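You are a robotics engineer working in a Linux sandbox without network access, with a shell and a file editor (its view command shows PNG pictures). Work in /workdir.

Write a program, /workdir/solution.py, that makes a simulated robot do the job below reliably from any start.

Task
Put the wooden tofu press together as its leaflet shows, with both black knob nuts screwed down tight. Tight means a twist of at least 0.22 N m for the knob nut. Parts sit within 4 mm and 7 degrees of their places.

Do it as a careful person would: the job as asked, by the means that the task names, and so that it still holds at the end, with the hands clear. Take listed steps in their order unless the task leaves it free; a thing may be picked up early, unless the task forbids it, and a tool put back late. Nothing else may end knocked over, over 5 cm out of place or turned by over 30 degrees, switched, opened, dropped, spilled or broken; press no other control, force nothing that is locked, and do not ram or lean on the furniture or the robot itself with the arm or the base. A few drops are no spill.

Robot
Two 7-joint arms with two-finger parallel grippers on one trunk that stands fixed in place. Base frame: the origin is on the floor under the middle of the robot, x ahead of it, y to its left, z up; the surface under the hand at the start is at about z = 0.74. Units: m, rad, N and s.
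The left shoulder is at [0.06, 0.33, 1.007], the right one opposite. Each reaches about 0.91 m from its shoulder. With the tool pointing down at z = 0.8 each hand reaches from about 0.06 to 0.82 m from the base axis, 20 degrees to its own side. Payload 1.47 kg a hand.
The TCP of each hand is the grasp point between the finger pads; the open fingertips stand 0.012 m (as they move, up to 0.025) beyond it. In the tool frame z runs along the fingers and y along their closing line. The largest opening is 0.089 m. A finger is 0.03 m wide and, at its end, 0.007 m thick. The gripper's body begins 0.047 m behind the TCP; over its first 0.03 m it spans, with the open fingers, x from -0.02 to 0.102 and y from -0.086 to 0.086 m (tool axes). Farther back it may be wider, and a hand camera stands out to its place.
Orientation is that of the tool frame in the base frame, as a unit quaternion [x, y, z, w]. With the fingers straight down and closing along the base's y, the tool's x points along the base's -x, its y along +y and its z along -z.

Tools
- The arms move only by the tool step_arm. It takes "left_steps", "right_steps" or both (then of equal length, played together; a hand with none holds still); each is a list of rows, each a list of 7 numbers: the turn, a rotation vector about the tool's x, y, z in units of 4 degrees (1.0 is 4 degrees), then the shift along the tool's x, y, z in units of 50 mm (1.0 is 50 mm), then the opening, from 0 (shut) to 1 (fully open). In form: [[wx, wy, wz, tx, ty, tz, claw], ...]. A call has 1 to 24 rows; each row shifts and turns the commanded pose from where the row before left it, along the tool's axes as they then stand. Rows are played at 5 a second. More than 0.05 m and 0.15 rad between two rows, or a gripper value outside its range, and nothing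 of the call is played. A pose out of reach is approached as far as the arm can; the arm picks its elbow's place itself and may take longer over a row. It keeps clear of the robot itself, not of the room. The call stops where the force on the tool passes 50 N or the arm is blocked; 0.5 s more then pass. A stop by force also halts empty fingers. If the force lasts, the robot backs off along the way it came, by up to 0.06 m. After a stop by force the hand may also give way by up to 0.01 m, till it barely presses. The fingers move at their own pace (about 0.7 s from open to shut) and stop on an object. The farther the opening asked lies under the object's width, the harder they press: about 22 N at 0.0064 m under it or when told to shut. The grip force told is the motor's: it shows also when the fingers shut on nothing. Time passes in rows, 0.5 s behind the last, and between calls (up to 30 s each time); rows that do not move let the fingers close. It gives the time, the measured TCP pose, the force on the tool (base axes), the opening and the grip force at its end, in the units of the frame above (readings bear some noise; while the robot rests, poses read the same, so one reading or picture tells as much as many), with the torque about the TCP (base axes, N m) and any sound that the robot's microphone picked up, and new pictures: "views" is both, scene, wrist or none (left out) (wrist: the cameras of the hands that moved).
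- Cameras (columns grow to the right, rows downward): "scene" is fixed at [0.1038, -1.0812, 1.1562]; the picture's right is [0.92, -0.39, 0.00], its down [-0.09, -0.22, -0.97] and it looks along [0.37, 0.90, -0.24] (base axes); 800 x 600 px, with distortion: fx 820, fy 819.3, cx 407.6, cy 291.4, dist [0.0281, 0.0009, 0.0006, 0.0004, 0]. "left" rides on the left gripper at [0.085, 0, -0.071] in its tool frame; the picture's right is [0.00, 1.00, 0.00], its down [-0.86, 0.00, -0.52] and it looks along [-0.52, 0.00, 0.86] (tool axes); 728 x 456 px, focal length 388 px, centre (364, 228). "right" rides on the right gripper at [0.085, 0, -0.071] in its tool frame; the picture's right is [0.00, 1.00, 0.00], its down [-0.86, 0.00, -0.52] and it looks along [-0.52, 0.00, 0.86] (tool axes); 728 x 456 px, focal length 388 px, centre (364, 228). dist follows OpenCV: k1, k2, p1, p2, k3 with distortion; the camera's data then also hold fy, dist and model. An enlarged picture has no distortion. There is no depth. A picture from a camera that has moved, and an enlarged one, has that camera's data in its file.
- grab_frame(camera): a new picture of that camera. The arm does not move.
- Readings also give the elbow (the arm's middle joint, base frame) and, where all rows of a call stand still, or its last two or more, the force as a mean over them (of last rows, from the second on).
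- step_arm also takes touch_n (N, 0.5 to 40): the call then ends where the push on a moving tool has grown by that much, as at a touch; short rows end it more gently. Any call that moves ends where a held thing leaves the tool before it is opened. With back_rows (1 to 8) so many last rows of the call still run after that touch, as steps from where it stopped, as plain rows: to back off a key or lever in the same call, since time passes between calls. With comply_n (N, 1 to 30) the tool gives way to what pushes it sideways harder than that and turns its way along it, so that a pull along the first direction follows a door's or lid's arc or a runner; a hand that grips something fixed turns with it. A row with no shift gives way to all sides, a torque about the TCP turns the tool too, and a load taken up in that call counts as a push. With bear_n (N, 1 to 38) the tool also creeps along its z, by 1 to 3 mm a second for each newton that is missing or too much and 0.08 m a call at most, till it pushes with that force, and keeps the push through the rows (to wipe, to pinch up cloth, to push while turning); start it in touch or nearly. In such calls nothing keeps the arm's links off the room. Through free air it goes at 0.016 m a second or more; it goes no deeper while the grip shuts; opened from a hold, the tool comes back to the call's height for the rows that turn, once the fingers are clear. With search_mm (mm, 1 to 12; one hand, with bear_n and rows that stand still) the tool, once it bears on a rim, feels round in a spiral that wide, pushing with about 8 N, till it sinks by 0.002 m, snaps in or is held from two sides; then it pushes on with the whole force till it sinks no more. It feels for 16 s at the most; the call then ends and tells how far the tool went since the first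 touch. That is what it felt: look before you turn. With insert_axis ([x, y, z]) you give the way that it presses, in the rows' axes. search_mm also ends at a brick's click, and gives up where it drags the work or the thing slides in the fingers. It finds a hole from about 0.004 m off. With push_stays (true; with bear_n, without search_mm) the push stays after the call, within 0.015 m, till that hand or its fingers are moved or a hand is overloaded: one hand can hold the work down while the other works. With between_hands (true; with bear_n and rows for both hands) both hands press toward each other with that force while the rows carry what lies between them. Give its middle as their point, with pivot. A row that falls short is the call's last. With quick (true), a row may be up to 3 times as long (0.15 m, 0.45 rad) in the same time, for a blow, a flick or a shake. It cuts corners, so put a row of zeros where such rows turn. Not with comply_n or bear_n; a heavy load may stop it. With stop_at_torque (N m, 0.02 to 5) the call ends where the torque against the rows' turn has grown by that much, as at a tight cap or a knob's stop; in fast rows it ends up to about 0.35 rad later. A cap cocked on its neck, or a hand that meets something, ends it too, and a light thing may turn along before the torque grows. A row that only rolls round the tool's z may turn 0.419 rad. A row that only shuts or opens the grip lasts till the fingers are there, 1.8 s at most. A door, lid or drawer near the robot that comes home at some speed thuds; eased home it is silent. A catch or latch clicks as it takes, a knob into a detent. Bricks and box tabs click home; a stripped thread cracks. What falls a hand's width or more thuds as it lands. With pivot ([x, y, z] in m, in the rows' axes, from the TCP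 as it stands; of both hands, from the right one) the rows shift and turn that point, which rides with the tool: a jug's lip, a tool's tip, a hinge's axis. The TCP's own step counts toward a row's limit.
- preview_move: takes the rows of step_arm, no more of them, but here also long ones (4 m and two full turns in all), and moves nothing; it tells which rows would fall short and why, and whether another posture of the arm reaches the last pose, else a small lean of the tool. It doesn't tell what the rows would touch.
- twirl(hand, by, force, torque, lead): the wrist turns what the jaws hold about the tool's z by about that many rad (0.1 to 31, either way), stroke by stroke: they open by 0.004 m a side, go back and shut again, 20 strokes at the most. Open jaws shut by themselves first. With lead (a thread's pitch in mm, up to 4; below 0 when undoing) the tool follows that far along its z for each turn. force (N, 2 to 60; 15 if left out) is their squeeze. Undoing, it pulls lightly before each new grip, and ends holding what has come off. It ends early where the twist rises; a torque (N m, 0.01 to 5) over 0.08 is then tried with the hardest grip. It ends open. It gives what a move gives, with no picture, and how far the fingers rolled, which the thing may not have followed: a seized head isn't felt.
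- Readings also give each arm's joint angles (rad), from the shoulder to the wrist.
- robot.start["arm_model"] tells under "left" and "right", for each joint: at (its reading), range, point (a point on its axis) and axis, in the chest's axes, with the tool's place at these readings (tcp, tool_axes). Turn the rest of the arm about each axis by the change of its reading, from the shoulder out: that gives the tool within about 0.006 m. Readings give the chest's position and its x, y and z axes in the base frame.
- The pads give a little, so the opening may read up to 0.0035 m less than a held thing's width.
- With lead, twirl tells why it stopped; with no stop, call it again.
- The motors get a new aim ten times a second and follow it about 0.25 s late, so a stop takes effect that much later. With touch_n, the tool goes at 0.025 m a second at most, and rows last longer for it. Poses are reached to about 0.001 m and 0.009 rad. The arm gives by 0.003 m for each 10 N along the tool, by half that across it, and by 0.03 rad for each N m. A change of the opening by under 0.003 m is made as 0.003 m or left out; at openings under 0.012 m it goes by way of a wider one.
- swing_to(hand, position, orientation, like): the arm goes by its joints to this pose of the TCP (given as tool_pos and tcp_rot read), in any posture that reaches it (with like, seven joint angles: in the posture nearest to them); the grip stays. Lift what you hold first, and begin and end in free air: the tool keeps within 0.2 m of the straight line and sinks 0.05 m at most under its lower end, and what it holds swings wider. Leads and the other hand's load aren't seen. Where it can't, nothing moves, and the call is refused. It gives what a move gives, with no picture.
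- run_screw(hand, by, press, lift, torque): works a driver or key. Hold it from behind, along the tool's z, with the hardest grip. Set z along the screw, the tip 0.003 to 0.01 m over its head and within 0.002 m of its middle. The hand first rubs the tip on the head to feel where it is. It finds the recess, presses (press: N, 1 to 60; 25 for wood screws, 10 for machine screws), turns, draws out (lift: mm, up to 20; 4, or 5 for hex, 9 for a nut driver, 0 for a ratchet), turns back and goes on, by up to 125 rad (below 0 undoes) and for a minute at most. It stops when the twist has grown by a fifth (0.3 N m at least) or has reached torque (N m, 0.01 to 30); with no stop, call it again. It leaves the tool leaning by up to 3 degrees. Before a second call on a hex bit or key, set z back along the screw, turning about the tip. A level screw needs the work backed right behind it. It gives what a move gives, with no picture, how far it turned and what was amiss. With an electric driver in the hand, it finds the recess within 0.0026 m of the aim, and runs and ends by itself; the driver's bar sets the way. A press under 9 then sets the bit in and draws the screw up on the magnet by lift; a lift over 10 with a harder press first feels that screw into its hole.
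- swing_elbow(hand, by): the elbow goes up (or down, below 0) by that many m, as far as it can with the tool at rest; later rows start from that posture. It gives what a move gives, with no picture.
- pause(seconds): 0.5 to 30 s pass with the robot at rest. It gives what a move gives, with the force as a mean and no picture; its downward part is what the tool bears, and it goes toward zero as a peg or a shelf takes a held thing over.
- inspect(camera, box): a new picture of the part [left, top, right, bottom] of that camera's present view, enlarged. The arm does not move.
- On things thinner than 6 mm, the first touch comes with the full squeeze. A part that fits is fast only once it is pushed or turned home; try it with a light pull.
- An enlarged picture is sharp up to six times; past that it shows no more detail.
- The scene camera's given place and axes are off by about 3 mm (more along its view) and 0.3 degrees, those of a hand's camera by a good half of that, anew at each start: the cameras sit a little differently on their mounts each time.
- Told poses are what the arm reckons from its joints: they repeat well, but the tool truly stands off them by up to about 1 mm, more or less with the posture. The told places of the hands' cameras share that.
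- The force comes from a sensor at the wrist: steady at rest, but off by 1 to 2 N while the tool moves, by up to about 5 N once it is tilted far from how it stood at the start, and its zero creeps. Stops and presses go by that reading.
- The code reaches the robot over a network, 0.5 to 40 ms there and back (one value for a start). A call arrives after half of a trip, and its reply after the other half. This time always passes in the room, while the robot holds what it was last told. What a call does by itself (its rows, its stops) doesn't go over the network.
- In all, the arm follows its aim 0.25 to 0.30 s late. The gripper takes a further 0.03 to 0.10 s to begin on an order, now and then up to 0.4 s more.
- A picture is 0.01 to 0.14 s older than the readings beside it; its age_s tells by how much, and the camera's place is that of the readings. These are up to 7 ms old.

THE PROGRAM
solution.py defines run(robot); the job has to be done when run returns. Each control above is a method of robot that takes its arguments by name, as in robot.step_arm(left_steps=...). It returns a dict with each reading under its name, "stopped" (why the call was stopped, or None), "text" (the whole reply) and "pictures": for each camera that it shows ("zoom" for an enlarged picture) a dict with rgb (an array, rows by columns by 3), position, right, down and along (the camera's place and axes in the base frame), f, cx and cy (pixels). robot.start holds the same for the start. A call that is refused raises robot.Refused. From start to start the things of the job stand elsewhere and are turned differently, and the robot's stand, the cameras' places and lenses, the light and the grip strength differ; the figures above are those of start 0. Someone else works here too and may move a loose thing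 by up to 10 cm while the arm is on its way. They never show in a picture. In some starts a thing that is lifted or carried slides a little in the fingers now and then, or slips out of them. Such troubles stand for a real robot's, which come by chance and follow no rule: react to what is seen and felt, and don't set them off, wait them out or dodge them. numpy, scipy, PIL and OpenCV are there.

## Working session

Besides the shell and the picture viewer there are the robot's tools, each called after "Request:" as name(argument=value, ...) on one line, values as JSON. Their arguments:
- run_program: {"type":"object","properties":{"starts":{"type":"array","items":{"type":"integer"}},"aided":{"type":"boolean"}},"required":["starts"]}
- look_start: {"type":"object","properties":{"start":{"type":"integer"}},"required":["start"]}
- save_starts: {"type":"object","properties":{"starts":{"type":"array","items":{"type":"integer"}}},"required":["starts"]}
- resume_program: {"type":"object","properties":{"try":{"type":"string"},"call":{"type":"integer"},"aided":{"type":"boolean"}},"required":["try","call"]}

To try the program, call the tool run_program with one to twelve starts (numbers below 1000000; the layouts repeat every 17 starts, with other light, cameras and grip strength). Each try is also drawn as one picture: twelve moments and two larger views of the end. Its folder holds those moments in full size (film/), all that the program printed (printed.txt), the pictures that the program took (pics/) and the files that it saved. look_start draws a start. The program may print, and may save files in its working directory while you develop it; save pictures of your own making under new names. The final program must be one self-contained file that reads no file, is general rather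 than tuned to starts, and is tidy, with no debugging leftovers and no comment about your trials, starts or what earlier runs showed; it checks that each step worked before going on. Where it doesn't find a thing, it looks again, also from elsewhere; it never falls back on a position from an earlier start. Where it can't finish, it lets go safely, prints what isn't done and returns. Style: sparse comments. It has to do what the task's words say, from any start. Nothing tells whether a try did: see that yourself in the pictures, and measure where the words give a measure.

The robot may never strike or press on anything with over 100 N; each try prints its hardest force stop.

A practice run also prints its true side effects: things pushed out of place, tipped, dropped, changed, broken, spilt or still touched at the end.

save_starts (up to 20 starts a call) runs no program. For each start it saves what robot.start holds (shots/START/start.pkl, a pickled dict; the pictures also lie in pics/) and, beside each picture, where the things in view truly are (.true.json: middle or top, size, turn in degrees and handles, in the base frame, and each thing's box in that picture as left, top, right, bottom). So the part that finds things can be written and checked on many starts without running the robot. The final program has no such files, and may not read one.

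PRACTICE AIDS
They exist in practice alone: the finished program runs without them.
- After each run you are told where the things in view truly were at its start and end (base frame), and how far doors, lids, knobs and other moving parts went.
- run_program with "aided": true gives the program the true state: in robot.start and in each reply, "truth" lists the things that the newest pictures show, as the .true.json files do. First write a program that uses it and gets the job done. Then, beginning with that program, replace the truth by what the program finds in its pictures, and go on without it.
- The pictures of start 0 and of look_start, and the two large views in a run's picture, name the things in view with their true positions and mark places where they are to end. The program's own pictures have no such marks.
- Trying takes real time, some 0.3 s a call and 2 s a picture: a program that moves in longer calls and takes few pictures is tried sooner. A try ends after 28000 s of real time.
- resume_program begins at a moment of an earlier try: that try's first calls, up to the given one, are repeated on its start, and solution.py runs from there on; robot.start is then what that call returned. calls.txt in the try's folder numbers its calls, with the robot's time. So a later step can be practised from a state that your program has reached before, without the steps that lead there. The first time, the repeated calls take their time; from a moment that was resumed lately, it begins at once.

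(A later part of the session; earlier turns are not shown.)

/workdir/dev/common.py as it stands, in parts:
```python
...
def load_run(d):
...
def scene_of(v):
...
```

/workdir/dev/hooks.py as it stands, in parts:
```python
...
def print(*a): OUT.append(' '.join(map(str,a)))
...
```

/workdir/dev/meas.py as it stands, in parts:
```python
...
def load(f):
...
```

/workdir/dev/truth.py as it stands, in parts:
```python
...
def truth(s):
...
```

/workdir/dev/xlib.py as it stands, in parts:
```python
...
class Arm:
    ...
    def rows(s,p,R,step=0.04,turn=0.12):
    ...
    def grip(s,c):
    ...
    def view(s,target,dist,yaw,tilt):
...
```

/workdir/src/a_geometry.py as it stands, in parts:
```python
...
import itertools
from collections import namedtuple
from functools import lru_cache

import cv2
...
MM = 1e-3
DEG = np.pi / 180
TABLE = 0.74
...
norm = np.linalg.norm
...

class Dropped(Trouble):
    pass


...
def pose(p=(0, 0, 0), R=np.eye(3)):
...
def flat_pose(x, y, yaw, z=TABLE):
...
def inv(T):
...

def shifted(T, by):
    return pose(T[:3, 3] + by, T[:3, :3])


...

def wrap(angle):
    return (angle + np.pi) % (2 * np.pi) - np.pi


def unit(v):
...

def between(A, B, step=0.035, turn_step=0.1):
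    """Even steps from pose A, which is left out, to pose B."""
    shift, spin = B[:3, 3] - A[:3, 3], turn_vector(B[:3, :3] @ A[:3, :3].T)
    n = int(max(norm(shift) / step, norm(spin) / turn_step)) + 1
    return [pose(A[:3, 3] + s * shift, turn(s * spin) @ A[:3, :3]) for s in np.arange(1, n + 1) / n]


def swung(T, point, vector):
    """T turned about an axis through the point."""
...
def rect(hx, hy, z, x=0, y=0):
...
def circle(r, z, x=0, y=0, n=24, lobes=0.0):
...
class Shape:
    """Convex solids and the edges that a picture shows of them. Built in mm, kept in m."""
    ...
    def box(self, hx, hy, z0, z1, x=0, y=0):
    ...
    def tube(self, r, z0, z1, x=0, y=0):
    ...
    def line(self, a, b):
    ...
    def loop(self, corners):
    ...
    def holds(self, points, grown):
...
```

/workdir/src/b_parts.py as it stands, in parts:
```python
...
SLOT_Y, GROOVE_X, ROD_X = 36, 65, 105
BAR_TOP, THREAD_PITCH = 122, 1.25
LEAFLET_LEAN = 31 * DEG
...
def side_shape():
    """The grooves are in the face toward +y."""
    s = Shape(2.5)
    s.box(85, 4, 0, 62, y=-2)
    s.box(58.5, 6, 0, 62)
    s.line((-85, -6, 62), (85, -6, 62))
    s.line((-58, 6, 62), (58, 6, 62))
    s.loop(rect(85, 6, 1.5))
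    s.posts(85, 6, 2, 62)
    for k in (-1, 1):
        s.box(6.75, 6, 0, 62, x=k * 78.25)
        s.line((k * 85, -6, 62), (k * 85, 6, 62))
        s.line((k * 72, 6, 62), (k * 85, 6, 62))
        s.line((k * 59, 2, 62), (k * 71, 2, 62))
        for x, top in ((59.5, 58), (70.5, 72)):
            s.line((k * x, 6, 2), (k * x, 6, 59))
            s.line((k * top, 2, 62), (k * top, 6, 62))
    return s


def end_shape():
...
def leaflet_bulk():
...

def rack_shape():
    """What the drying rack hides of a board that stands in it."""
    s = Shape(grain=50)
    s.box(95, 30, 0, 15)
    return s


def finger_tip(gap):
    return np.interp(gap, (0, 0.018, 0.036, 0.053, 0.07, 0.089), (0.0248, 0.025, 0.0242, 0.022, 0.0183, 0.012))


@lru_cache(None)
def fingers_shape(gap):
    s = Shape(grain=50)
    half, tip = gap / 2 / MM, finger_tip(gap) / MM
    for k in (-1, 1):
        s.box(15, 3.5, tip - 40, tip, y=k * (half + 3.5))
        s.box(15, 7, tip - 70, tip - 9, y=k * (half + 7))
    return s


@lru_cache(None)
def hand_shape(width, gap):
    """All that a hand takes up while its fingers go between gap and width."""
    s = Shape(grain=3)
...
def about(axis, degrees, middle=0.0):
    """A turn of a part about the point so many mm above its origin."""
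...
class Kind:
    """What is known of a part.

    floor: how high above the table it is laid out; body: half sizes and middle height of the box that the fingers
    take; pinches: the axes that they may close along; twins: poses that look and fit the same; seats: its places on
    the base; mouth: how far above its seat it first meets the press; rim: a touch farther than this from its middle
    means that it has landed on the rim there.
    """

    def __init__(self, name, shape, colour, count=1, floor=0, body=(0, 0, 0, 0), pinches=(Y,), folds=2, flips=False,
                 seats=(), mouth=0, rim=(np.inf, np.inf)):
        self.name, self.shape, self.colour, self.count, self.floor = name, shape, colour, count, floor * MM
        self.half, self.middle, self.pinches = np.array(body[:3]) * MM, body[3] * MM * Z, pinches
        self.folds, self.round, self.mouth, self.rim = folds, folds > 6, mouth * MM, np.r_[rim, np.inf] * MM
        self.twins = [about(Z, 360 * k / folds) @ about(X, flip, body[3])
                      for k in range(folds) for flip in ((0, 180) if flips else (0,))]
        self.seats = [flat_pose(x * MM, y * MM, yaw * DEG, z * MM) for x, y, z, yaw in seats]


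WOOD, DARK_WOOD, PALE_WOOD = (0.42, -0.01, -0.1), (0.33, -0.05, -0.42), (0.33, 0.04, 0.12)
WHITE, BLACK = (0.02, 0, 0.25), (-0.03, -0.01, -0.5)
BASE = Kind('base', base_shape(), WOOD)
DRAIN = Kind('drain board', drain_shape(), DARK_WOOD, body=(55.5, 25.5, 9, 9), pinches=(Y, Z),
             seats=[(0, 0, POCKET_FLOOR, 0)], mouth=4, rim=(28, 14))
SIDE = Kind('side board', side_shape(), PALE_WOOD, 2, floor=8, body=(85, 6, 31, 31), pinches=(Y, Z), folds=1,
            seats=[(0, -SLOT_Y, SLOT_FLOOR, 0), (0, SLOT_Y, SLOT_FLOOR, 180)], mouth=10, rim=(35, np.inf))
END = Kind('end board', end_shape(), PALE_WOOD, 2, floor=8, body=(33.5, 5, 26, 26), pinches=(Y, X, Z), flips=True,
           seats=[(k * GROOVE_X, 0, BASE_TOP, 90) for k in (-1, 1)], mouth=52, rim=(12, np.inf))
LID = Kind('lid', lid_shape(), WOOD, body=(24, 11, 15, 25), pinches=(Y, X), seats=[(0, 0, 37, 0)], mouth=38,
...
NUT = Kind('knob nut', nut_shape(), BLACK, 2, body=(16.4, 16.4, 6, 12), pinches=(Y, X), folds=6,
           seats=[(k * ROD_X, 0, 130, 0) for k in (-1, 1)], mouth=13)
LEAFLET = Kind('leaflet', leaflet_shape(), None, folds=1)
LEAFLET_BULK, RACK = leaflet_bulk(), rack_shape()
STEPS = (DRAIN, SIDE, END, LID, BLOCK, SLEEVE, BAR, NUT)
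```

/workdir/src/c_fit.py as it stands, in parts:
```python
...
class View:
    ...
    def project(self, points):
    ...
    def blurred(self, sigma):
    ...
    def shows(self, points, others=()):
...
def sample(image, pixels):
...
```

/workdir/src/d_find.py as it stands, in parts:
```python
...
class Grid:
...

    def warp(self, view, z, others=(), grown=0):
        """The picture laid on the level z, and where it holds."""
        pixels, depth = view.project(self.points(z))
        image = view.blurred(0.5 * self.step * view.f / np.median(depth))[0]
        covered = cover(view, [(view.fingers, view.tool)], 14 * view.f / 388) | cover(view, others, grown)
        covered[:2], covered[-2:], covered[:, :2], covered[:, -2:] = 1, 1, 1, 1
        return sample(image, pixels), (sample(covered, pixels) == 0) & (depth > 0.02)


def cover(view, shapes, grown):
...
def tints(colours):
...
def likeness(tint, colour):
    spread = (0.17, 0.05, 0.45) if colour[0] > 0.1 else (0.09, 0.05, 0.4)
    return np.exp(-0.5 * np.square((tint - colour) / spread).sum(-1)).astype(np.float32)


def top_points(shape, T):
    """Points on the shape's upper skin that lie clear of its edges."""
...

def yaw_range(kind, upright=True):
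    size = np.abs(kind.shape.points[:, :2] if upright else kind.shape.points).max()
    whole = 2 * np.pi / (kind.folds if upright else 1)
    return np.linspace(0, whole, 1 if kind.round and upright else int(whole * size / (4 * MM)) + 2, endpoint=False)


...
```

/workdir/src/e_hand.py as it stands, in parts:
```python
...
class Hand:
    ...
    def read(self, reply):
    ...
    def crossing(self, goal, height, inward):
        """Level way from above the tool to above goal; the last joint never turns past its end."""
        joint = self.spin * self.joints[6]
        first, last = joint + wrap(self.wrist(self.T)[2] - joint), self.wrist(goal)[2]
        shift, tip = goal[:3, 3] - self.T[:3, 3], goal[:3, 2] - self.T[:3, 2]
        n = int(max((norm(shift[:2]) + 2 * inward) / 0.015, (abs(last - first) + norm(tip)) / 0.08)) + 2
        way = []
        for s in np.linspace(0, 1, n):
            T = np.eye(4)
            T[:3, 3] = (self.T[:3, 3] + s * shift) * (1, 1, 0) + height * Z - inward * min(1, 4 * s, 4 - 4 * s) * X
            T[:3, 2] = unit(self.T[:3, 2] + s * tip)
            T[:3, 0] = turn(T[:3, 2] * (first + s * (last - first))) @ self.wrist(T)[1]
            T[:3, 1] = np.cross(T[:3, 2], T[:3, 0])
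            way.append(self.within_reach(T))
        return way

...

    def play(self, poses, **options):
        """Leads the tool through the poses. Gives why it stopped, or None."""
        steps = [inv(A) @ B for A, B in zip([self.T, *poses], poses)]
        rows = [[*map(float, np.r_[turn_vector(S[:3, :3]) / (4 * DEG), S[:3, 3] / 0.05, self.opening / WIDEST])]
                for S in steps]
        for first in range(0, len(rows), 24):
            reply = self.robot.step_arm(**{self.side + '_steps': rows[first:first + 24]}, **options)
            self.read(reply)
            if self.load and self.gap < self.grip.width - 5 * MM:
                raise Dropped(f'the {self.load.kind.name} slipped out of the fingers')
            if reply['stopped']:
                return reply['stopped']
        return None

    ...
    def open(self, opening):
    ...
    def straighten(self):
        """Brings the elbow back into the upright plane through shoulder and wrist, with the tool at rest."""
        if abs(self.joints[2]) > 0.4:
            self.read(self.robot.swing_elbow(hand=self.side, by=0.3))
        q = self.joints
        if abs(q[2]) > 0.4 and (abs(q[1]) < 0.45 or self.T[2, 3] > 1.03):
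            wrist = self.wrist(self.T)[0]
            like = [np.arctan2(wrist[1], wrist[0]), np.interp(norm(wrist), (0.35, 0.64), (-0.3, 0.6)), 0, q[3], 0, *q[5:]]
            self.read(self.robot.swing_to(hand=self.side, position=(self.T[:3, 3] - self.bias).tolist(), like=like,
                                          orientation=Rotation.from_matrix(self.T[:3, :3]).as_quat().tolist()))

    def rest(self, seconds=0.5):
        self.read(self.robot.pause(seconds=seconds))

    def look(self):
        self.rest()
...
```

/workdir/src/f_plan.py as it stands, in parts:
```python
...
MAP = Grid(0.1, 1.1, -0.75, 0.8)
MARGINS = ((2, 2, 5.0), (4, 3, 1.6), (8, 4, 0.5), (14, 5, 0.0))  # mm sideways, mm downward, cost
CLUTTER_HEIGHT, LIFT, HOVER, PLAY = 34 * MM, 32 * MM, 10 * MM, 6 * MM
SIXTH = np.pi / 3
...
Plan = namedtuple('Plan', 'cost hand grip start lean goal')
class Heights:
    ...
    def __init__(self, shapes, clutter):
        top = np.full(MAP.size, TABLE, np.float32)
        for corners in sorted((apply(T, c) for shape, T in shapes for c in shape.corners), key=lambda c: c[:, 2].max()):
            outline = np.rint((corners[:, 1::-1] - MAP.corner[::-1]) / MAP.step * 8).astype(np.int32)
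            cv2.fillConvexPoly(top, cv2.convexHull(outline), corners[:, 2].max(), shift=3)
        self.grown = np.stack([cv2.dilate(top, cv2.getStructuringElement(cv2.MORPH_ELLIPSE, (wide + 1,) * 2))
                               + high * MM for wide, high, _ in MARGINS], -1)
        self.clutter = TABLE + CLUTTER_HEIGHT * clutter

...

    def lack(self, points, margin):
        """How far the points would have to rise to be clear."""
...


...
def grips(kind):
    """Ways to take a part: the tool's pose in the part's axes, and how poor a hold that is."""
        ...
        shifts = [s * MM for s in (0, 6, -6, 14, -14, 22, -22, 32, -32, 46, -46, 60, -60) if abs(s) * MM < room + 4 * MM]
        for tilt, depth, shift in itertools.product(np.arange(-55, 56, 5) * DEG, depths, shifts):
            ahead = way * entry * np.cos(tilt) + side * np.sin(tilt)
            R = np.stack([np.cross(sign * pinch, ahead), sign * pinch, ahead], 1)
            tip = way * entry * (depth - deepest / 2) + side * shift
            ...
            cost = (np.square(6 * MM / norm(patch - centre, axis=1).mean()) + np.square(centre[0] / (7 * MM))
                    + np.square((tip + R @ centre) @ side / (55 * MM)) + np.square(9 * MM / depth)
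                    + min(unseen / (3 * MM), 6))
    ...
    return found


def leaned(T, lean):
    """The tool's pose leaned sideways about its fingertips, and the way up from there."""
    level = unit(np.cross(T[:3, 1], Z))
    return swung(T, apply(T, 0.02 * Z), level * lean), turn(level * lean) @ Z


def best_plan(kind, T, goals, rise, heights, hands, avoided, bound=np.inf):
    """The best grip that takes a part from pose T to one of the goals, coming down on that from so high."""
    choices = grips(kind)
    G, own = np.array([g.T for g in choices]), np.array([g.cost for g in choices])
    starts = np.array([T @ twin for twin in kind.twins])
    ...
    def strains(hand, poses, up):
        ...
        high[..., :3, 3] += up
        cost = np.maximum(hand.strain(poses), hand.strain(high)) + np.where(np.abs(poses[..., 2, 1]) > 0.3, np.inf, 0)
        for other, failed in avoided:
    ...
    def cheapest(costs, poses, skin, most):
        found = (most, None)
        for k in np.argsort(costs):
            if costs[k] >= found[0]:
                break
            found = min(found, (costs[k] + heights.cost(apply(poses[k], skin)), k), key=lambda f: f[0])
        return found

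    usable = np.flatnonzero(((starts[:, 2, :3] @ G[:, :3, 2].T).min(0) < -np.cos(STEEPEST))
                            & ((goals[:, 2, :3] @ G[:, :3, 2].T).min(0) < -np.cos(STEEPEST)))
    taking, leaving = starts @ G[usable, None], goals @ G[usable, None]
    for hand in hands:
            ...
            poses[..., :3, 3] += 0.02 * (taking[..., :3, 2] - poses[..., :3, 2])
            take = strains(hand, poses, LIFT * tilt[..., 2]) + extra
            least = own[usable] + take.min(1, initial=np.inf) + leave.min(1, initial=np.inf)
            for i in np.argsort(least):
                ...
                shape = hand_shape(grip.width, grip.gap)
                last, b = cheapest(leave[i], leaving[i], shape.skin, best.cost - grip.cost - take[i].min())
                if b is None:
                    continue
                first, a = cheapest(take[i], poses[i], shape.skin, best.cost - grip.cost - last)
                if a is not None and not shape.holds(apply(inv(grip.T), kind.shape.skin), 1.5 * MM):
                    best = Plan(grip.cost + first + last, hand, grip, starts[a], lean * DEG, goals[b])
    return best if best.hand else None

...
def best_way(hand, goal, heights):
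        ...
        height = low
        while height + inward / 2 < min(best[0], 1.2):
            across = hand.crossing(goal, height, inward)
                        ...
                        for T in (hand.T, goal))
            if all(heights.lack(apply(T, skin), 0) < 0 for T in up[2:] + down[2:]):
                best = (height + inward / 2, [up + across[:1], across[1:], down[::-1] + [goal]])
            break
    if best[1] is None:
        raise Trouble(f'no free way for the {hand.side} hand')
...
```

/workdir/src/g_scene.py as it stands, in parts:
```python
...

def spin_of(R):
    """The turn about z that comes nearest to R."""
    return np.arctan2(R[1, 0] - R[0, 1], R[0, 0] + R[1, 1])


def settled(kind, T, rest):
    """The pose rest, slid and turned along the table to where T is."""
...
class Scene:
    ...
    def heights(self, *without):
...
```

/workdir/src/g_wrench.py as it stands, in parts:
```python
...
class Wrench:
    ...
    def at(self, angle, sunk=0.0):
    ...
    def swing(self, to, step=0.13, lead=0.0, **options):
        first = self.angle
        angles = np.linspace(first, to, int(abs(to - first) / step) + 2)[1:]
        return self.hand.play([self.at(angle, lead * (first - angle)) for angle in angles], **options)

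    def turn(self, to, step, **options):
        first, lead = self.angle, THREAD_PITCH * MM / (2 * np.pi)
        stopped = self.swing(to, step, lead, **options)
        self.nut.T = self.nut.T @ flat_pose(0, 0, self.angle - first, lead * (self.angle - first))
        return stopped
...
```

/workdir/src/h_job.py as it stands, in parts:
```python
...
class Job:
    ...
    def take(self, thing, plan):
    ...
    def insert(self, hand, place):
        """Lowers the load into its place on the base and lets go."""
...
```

View /workdir/dev/m.png

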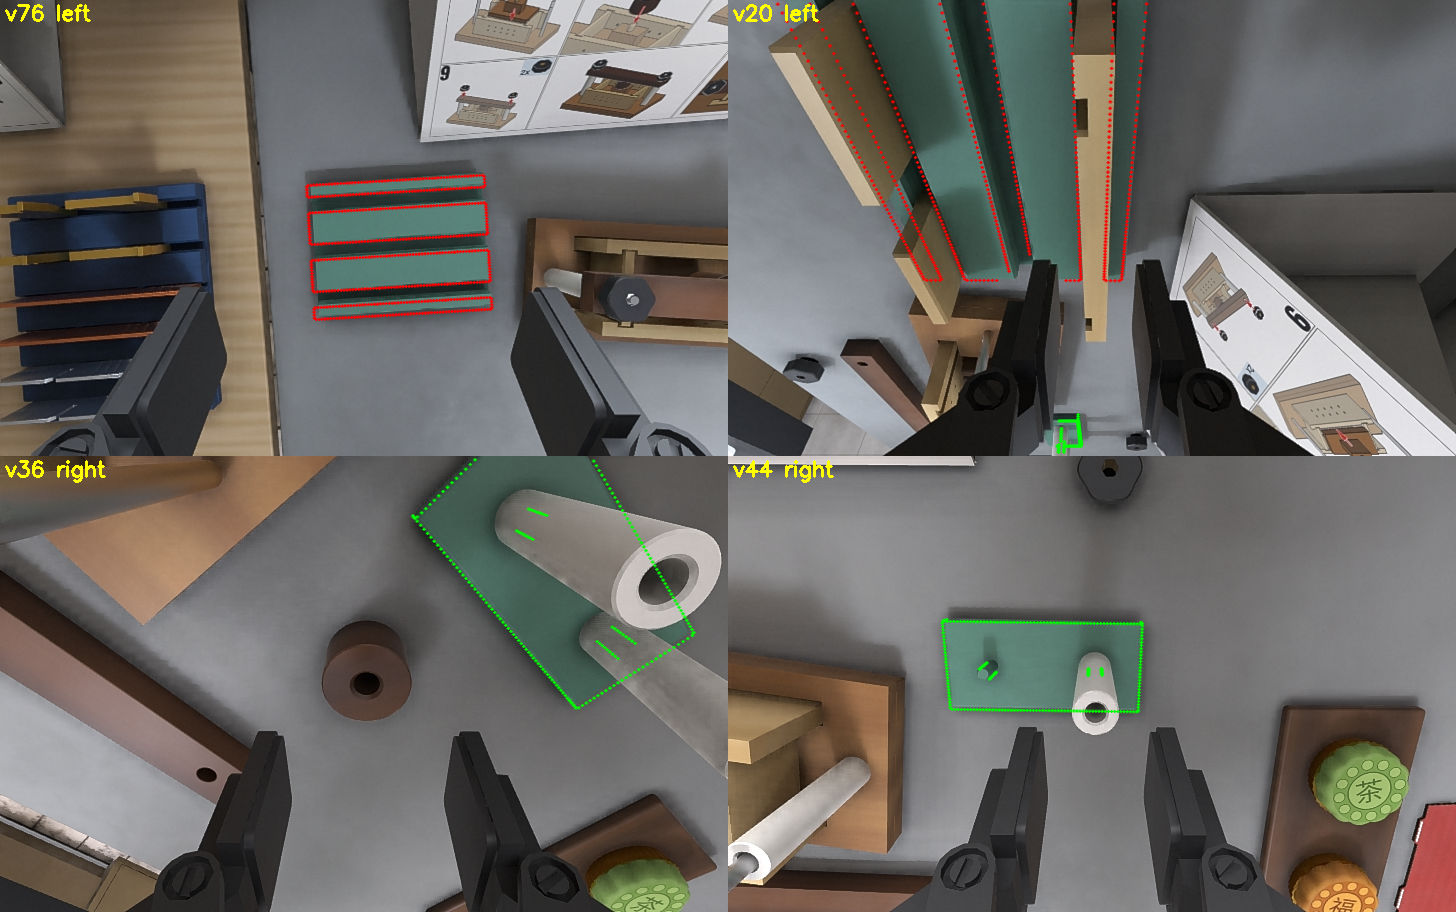

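```bash
cd /workdir; cp -r src /tmp/src_old; mkdir -p old; cp -r src old/src_v1; python3 - <<'E'
import re
def sub(f,a,b,n=1):
    s=open(f).read(); assert s.count(a)>=1,(f,a); open(f,'w').write(s.replace(a,b) if n==0 else s.replace(a,b,n))
f='src/a_geometry.py'
sub(f,'from collections import namedtuple\n','from collections import namedtuple\nfrom contextlib import suppress\n')
sub(f,'''class Dropped(Trouble):
    pass
''','''class Lost(Trouble):
    """A part has fallen or is not where it was seen."""
''')
sub(f,'''def shifted(T, by):''','''def spread(poses, P):
    return P @ poses[:, :3, :3].swapaxes(1, 2) + poses[:, None, :3, 3]


def shifted(T, by):''')
sub(f,'''def wrap(angle):''','''def spin_of(R):
    """The turn about z that comes nearest to R."""
    return np.arctan2(R[1, 0] - R[0, 1], R[0, 0] + R[1, 1])


def wrap(angle):''')
sub(f,'''def between(A, B''','''def bell(offsets):
    return np.exp(-0.5 * np.square(offsets).sum(-1))


def first(pair):
    return pair[0]


def between(A, B''')
s=open(f).read().rstrip('\n')+'''


class Group:
    """Shapes that stand fixed to each other, each with its pose."""

    def __init__(self, members):
        self.members = members

    def edges(self, eye):
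        found = [(T, *shape.edges(apply(inv(T), eye))) for shape, T in self.members]
        return np.vstack([apply(T, p) for T, p, _ in found]), np.vstack([t @ T[:3, :3].T for T, _, t in found])

    def hides(self, eye, points, grown):
        return np.any([shape.hides(apply(inv(T), eye), apply(inv(T), points), grown) for shape, T in self.members], 0)


'''
open(f,'w').write(s)

f='src/b_parts.py'
sub(f,'''            s.line((k * top, 2, 62), (k * top, 6, 62))
''','''            s.line((k * top, 2, 62), (k * top, 6, 62))
        for x, z in itertools.product(range(-40, 41, 20), (29.3, 43.4)):
            s.loop(circle(2.1, 0, n=6)[:, [0, 2, 1]] + (x, k * 6, z))
''')
sub(f,'''def rack_shape():
    """What the drying rack hides of a board that stands in it."""
    s = Shape(grain=50)
    s.box(95, 30, 0, 15)
    return s
''','''def rack_shape():
    s = Shape(3)
    s.box(90, 68, 0, 8)
    for y, half in ((-62, 6), (-24, 16), (24, 16), (62, 6)):
        s.box(90, half, 0, RACK_TOP, y=y)
        s.loop(rect(90, half, RACK_TOP, y=y))
    return s


def slot_shape():
    """What the drying rack hides of a board that stands in it."""
    s = Shape(grain=50)
    s.box(95, 30, 0, 15)
    return s


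def stand_shape():
    s = Shape()
    s.box(60, 28, 0, 10)
    s.loop(rect(60, 28, 10))
    for k in (-1, 1):
        s.tube(4, 10, 30, x=k * 32)
    return s
''')
sub(f,'BAR_TOP, THREAD_PITCH = 122, 1.25','BAR_TOP, RACK_TOP, THREAD_PITCH = 122, 22, 1.25')
sub(f,'''    means that it has landed on the rim there.
''','''    means that it has landed on the rim there; halfway: the axis that it is tipped about to stand between two grips.
''')
sub(f,"seats=(), mouth=0, rim=(np.inf, np.inf)):","seats=(), mouth=0, rim=(np.inf, np.inf), halfway=None):")
sub(f,'''        self.seats = [flat_pose(x * MM, y * MM, yaw * DEG, z * MM) for x, y, z, yaw in seats]
''','''        self.seats = [flat_pose(x * MM, y * MM, yaw * DEG, z * MM) for x, y, z, yaw in seats]
        self.tipped = [] if halfway is None else [about(halfway, angle) for angle in (90, -90)[:2 - (folds > 1)]]
        self.lookalikes = [about(axis, 180, body[3]) for axis in (0 * X, X, Y, Z)[:1 if flips else 4 // min(folds, 2)]]
''')
sub(f,"WHITE, BLACK = (0.02, 0, 0.25), (-0.03, -0.01, -0.5)","WHITE, BLACK, GREEN = (0.02, 0, 0.25), (-0.03, -0.01, -0.5), (-0.2, 0.14, -0.15)")
sub(f,"mouth=4, rim=(28, 14))","mouth=4, rim=(28, 14), halfway=X)")
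sub(f,"mouth=10, rim=(35, np.inf))","mouth=10, rim=(35, np.inf), halfway=Y)")
sub(f,"mouth=52, rim=(12, np.inf))","mouth=52, rim=(12, np.inf), halfway=Y)")
sub(f,"for k in (-1, 1)], mouth=13)","for k in (-1, 1)], mouth=13, halfway=Y)")
sub(f,"LEAFLET_BULK, RACK = leaflet_bulk(), rack_shape()","HOLDERS = Kind('drying rack', rack_shape(), GREEN), Kind('peg stand', stand_shape(), GREEN)\nLEAFLET_BULK, SLOT = leaflet_bulk(), slot_shape()")

f='src/d_find.py'
sub(f,'''    spread = (0.17, 0.05, 0.45) if colour[0] > 0.1 else (0.09, 0.05, 0.4)
    return np.exp(-0.5 * np.square((tint - colour) / spread).sum(-1)).astype(np.float32)''','''    widths = (0.17, 0.05, 0.45) if colour[0] > 0.1 else (0.09, 0.05, 0.4)
    return bell((tint - colour) / widths).astype(np.float32)''')
s=open(f).read()
s=s[:s.index('def yaw_range')]+'''def yaw_range(kind):
    size, whole = np.abs(kind.shape.points[:, :2]).max(), 2 * np.pi / kind.folds
    return np.linspace(0, whole, 1 if kind.round else int(whole * size / (4 * MM)) + 2, endpoint=False)


class Evidence:
    """How well each place over a patch of the table agrees with a part's colour in the pictures."""

    def __init__(self, kind, views, grid, scene):
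        self.kind, self.corner, self.step = kind, np.r_[grid.corner, TABLE - 2.5 * grid.step], grid.step
        levels = np.arange(self.corner[2], TABLE + 0.19, grid.step)
        points = (grid.points(0)[:, :, None] + np.outer(levels, Z)).reshape(grid.size[0], -1, 3)
        total = sum(sample(self.votes(view, scene), view.project(points)[0]) for view in views)
        score = (total[..., 0] / (total[..., 1] + 0.5)).reshape(*grid.size, -1)
        cells = MAP.cells(grid.points(0))
        score[scene.clutter[cells] > 0] = np.minimum(score[scene.clutter[cells] > 0], 0)
        score[levels < scene.heights().top[cells][..., None] - 3 * MM] = -3
        self.score = np.pad(ndimage.gaussian_filter(score, 0.6)[1:-1, 1:-1, 1:-1], 1, constant_values=-3)

    def votes(self, view, scene):
        """For each pixel: how it speaks for the part, and how much it counts. Known things may hide the part."""
        tint = tints(view.blurred(1.4)[0]) - view.hand.table_tint
        part, other = likeness(tint, self.kind.colour), 0.03 + 3 * bell(tint / (0.025, 0.02, 0.2))
        hidden = np.zeros(part.shape, bool)
        for thing in scene.things:
            known = cover(view, [(thing.kind.shape, thing.T)], 2) > 0
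            other[known] += 1.5 * likeness(tint[known], thing.kind.colour)
            hidden |= known
        vote = (part - other) / (part + other)
        counts = (cover(view, [(view.fingers, view.tool), *scene.leaflet], 8) == 0) * np.where(hidden, 0.4, 1)
        counts[:2], counts[-2:], counts[:, :2], counts[:, -2:] = 0, 0, 0, 0
        return np.dstack([counts * np.where(vote > 0, vote, np.where(hidden, 0.3, 2) * vote), counts]).astype(np.float32)

    def rate(self, poses):
        skin = self.kind.shape.skin
        points = spread(poses, skin[::len(skin) // 130 + 1] - self.kind.middle)
        cells = np.clip(np.rint((points - self.corner) / self.step).astype(int), 0, np.array(self.score.shape) - 1)
        return self.score[tuple(np.moveaxis(cells, -1, 0))].mean(1)

    def likely(self, count, distinct):
        """Scores and poses that differ by distinct (m, rad), the best first; found by climbing from chance poses."""
        chance, kind, n = np.random.default_rng(0), self.kind, 4000
        odds = np.maximum(self.score.ravel().astype(float), 0.01) ** 3
        cells = np.unravel_index(chance.choice(len(odds), n, p=odds / odds.sum()), self.score.shape)
        square = Rotation.create_group('O')[chance.integers(24, size=n)].as_matrix()
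        slant = chance.normal(size=(n, 3)) * np.where(np.arange(n)[:, None] % 2, (0.4, 0.4, 0), 0)
        spins = Rotation.from_rotvec(np.outer(chance.uniform(0, 2 * np.pi, n), Z)) * Rotation.from_rotvec(slant)
        poses = np.tile(np.eye(4), (n, 1, 1))
        poses[:, :3, :3], poses[:, :3, 3] = spins.as_matrix() @ square, np.transpose(cells) * self.step + self.corner
        scores = self.rate(poses)
        for k, size in enumerate(np.geomspace(1, 0.12, 150)):
            jumps = chance.normal(size=(len(poses), 6)) * size * (chance.random((len(poses), 6)) < 0.5)
            tried = poses.copy()
            tried[:, :3, :3] = Rotation.from_rotvec(0.3 * jumps[:, 3:]).as_matrix() @ poses[:, :3, :3]
            tried[:, :3, 3] += 12 * MM * jumps[:, :3]
            rated = self.rate(tried)
            poses[rated > scores], scores = tried[rated > scores], np.maximum(rated, scores)
            if k in (10, 25, 50):
                kept = np.argsort(-scores)[:len(poses) // 2]
                poses, scores = poses[kept], scores[kept]
        found = []
        for k in np.argsort(-scores):
            axes = slice(2, 3) if kind.folds > 2 else slice(0, 3)
            if len(found) < count and all(
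                    norm(poses[k, :3, 3] - T[:3, 3]) > distinct[0]
                    or np.abs(poses[k, :3, :3].T @ T[:3, :3]).diagonal()[axes].min() < np.cos(distinct[1])
                    for _, T in found):
                found.append((scores[k], poses[k]))
        return [(score, T @ pose(-kind.middle)) for score, T in found]

'''
open(f,'w').write(s)

f='src/e_hand.py'
sub(f,'''                raise Dropped(f'the {self.load.kind.name} slipped out of the fingers')
''','''                thing = self.unload()
                thing.lost = True
                raise Lost(f'the {thing.kind.name} slipped out of the fingers')
''')
sub(f,'''    def play(self, poses''','''    def unload(self):
        thing, self.load = self.load, None
        thing.T = self.T @ inv(self.grip.T)
        return thing

    def play(self, poses''')
sub(f,'''        if abs(self.joints[2]) > 0.4:
            self.read(self.robot.swing_elbow(hand=self.side, by=0.3))
        q = self.joints
        if abs(q[2]) > 0.4 and (abs(q[1]) < 0.45 or self.T[2, 3] > 1.03):
            wrist = self.wrist(self.T)[0]
            like = [np.arctan2(wrist[1], wrist[0]), np.interp(norm(wrist), (0.35, 0.64), (-0.3, 0.6)), 0, q[3], 0, *q[5:]]
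            self.read(self.robot.swing_to(hand=self.side, position=(self.T[:3, 3] - self.bias).tolist(), like=like,
                                          orientation=Rotation.from_matrix(self.T[:3, :3]).as_quat().tolist()))
''','''        if abs(self.joints[2]) > 0.4:
            with suppress(self.robot.Refused):
                self.read(self.robot.swing_elbow(hand=self.side, by=0.3))
        q = self.joints
        if abs(q[2]) > 0.4 and (abs(q[1]) * q[2] ** 2 < 0.1 or self.T[2, 3] > 1.03):
            wrist = self.wrist(self.T)[0]
            pitch = np.interp(norm(wrist), (0.35, 0.64), (-0.3, 0.6))
            with suppress(self.robot.Refused):
                self.read(self.robot.swing_to(
                    hand=self.side, position=(self.T[:3, 3] - self.bias).tolist(),
                    orientation=Rotation.from_matrix(self.T[:3, :3]).as_quat().tolist(),
                    like=[float(angle) for angle in (np.arctan2(wrist[1], wrist[0]), pitch, 0, q[3], 0, *q[5:])]))
''')
sub(f,'''        for first in range(0, len(rows), 24):
            reply = self.robot.step_arm(**{self.side + '_steps': rows[first:first + 24]}, **options)''','''        for k in range(0, len(rows), 24):
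            reply = self.robot.step_arm(**{self.side + '_steps': rows[k:k + 24]}, **options)''')
sub(f,'''        first, last = joint + wrap(self.wrist(self.T)[2] - joint), self.wrist(goal)[2]
''','''        roll = joint + wrap(self.wrist(self.T)[2] - joint)
        spin = self.wrist(goal)[2] - roll
''')
sub(f,"(abs(last - first) + norm(tip))","(abs(spin) + norm(tip))")
sub(f,"(first + s * (last - first))","(roll + s * spin)")

f='src/f_plan.py'
sub(f,'''MARGINS = ((2, 2, 5.0), (4, 3, 1.6), (8, 4, 0.5), (14, 5, 0.0))  # mm sideways, mm downward, cost
''','''MARGINS = ((2, 2), (4, 3), (8, 4), (14, 5))  # mm sideways and downward
MARGIN_COSTS = np.array([np.inf, 5, 1.6, 0.5, 0])
''')
s=open(f).read()
a=s.index('        top = np.full(MAP.size'); b=s.index('    def lack(')
s=s[:a]+'''        self.top = np.full(MAP.size, TABLE, np.float32)
        for corners in sorted((apply(T, c) for shape, T in shapes for c in shape.corners), key=lambda c: c[:, 2].max()):
            MAP.fill(self.top, corners, corners[:, 2].max())
        self.grown = np.stack([cv2.dilate(self.top, cv2.getStructuringElement(cv2.MORPH_ELLIPSE, (wide + 1,) * 2))
                               + high * MM for wide, high in MARGINS], -1)
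        self.clutter = TABLE + CLUTTER_HEIGHT * clutter

    def cost(self, points):
        """How tight the room is round the points; infinite where they would hit something."""
        cells = MAP.cells(points)
        clear = (points[..., 2, None] > self.grown[cells]).all(-2).sum(-1)
        return MARGIN_COSTS[clear] + 4 * (points[..., 2] < self.clutter[cells]).any(-1)

'''+s[b:]
open(f,'w').write(s)
sub('src/d_find.py','''    def warp(self''','''    def fill(self, cells, points, value):
        outline = np.rint((points[:, 1::-1] - self.corner[::-1]) / self.step * 8).astype(np.int32)
        cv2.fillConvexPoly(cells, cv2.convexHull(outline), value, shift=3)

    def warp(self''')
sub(f,'''        for tilt, depth, shift in itertools.product(np.arange(-55, 56, 5) * DEG, depths, shifts):
            ahead = way * entry * np.cos(tilt) + side * np.sin(tilt)
''','''        sinks = [(tilt, depth, depth) for tilt in np.arange(-55, 56, 5) * DEG for depth in depths]
        if deepest < 20 * MM:  # only a corner of the pads finds room on a thin part
            sinks += [(tilt, deepest - spare - 15 * MM * abs(np.sin(tilt)), deepest - spare)
                      for tilt in np.arange(-55, 56, 5) * DEG for spare in (2.3 * MM, 4.3 * MM) if abs(tilt) > 0.1]
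        for (tilt, depth, bite), shift in itertools.product(sinks, shifts):
            ahead = way * entry * np.cos(tilt) + side * np.sin(tilt)
''')
sub(f,"np.square(9 * MM / depth)","np.square(9 * MM / bite)")
sub(f,'''    """The tool's pose leaned sideways about its fingertips, and the way up from there."""
    level = unit(np.cross(T[:3, 1], Z))
    return swung(T, apply(T, 0.02 * Z), level * lean), turn(level * lean) @ Z
''','''    """The tool's pose leaned sideways about its fingertips."""
    return swung(T, apply(T, 0.02 * Z), unit(np.cross(T[:3, 1], Z)) * lean)


def way_up(T):
    """The steepest direction along the pads."""
    return unit(Z - T[..., 2, 1, None] * T[..., :3, 1])
''')
sub(f," + np.where(np.abs(poses[..., 2, 1]) > 0.3, np.inf, 0)"," + np.square(poses[..., 2, 1] / 0.4)")
sub(f,'''        found = (most, None)
        for k in np.argsort(costs):
            if costs[k] >= found[0]:
                break
            found = min(found, (costs[k] + heights.cost(apply(poses[k], skin)), k), key=lambda f: f[0])
        return found
''','''        found, left = (most, None), np.flatnonzero(costs < most)
        for least, k in sorted(zip(costs[left] + heights.cost(spread(poses[left], skin[::23])), left)):
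            if least >= found[0]:
                break
            found = min(found, (costs[k] + heights.cost(apply(poses[k], skin)), k), key=first)
        return found
''')
sub(f,"take = strains(hand, poses, LIFT * tilt[..., 2]) + extra","take = strains(hand, poses, LIFT * way_up(poses)) + extra")
sub(f,'''                last, b = cheapest(leave[i], leaving[i], shape.skin, best.cost - grip.cost - take[i].min())
                if b is None:
                    continue
                first, a = cheapest(take[i], poses[i], shape.skin, best.cost - grip.cost - last)
                if a is not None and not shape.holds(apply(inv(grip.T), kind.shape.skin), 1.5 * MM):
                    best = Plan(grip.cost + first + last, hand, grip, starts[a], lean * DEG, goals[b])
''','''                there, a = cheapest(take[i], poses[i], shape.skin, best.cost - grip.cost - leave[i].min())
                if a is None:
                    continue
                here, b = cheapest(leave[i], leaving[i], shape.skin, best.cost - grip.cost - there)
                if b is not None and not shape.holds(apply(inv(grip.T), kind.shape.skin), 1.5 * MM):
                    best = Plan(grip.cost + there + here, hand, grip, starts[a], lean * DEG, goals[b])
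''')
sub(f,'''    taking, leaving = starts''','''    if not len(usable) or not len(goals):
        return None
    taking, leaving = starts''')
sub(f,"take.min(1, initial=np.inf) + leave.min(1, initial=np.inf)","take.min(1) + leave.min(1)")
sub(f,'''    choices = grips(kind)
''','''    if not goals:
        return None
    choices = grips(kind)
''')
sub(f,"    if not len(usable) or not len(goals):","    if not len(usable):")
sub(f,'''            if all(heights.lack(apply(T, skin), 0) < 0 for T in up[2:] + down[2:]):
                best = (height + inward / 2, [up + across[:1], across[1:], down[::-1] + [goal]])
            break
''','''            if all(heights.lack(apply(T, skin), 0) < 0 for T in down[2:]):
                close = any(heights.lack(apply(T, skin), 0) > 0 for T in up[2:])
                way = [up + across[:1], across[1:], down[::-1] + [goal]]
                best = min(best, (height + inward / 2 + 0.1 * close, way), key=first)
            break
''')
sub(f,"while height + inward / 2 < min(best[0], 1.2):","while height + inward / 2 < min(best[0], 1.25):")

f='src/g_wrench.py'
s=open(f).read()
s=s.replace('''        first = self.angle
        angles = np.linspace(first, to, int(abs(to - first) / step) + 2)[1:]
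        return self.hand.play([self.at(angle, lead * (first - angle)) for angle in angles], **options)''','''        start = self.angle
        angles = np.linspace(start, to, int(abs(to - start) / step) + 2)[1:]
        return self.hand.play([self.at(angle, lead * (start - angle)) for angle in angles], **options)''')
s=s.replace("first, lead = self.angle","start, lead = self.angle").replace("self.angle - first","self.angle - start")
open(f,'w').write(s)
E
grep -n "first" src/*.py | grep -v "key=first" | cut -c1-150
cat > dev/x.py <<'E'
exec(open('/workdir/dev/common.py').read())
sys.path.insert(0,'/workdir/dev'); from truth import truth
for s in (0,1,2,5,8):
    V=load_run(f'025_start{s}'); sc=scene_of(V[16]); t=[t for t in truth(s) if 'rack' in t['name']]
    a,b=[T[:3,3] for n,T,_ in V[16].things if n=='sleeve']
    items=[(HOLDERS[1].shape,flat_pose(*(a+b)[:2]/2,np.arctan2(*(a-b)[1::-1])))]+[(HOLDERS[0].shape,flat_pose(*t['centre'][:2],t['yaw']*DEG)) for t in t]
    for sh,T in items:
        top=top_points(sh,T); o=[]
        for v in V[12:17]+V[:12]:
            v.hand.table_tint=[w for w in V[12:] if w.side==v.side][0].tint
            p=top[v.shows(top,[(sh,T)]+sc.shapes())]
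            if len(p)>50: o.append(np.median(tints(sample(v.blurred(1)[0],v.project(p)[0][None])[0])-v.hand.table_tint,0))
        print(s,np.percentile(o,[10,50,90],axis=0).T.round(2).tolist())
E
sed -i 's/^def spin_of(R):/def spin_of_old(R):/' src/g_scene.py; python3 dev/x.py
```

```text
src/a_geometry.py:95:def first(pair):
src/b_parts.py:215:    the base; mouth: how far above its seat it first meets the press; rim: a touch farther than this from its middle
src/d_find.py:199:        """Scores and poses that differ by distinct (m, rad), the best first; found by climbing from chance poses."""
src/g_scene.py:109:        """Merits and poses of the places where the pictures may show such a part, the best first."""
src/h_job.py:158:        first = [view, *hand.close_ups(view)]
src/h_job.py:161:            held = self.held_pose(hand, first + [view] * look) if look < 2 else held
src/h_job.py:278:            first = wrench.high + 0.1 - (wrench.high + 0.1 - yaw_of(nut.T)) % (SIXTH / 2)
src/h_job.py:280:                hand.go(shifted(wrench.at(first), LIFT * Z))
src/h_job.py:281:                if hand.feel(-LIFT * Z) and apart(hand.T, wrench.at(first))[0] > 3 * MM:
src/h_job.py:283:            wrench.swing(first)
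src/h_job.py:286:            turned += first - wrench.angle
0 [[-0.21, -0.2, -0.16], [0.15, 0.19, 0.21], [-0.23, -0.14, -0.04]]
1 [[-0.21, -0.17, -0.14], [0.17, 0.18, 0.2], [-0.39, -0.27, -0.07]]
1 [[-0.11, -0.03, -0.0], [0.12, 0.15, 0.17], [-0.77, -0.65, -0.46]]
2 [[-0.21, -0.19, -0.16], [0.15, 0.18, 0.21], [-0.22, -0.15, -0.07]]
2 [[-0.14, -0.13, -0.12], [0.16, 0.18, 0.18], [-0.69, -0.62, -0.5]]
5 [[-0.21, -0.2, -0.19], [0.19, 0.2, 0.21], [-0.3, -0.26, -0.21]]
8 [[-0.21, -0.2, -0.17], [0.16, 0.2, 0.21], [-0.24, -0.19, -0.04]]
```

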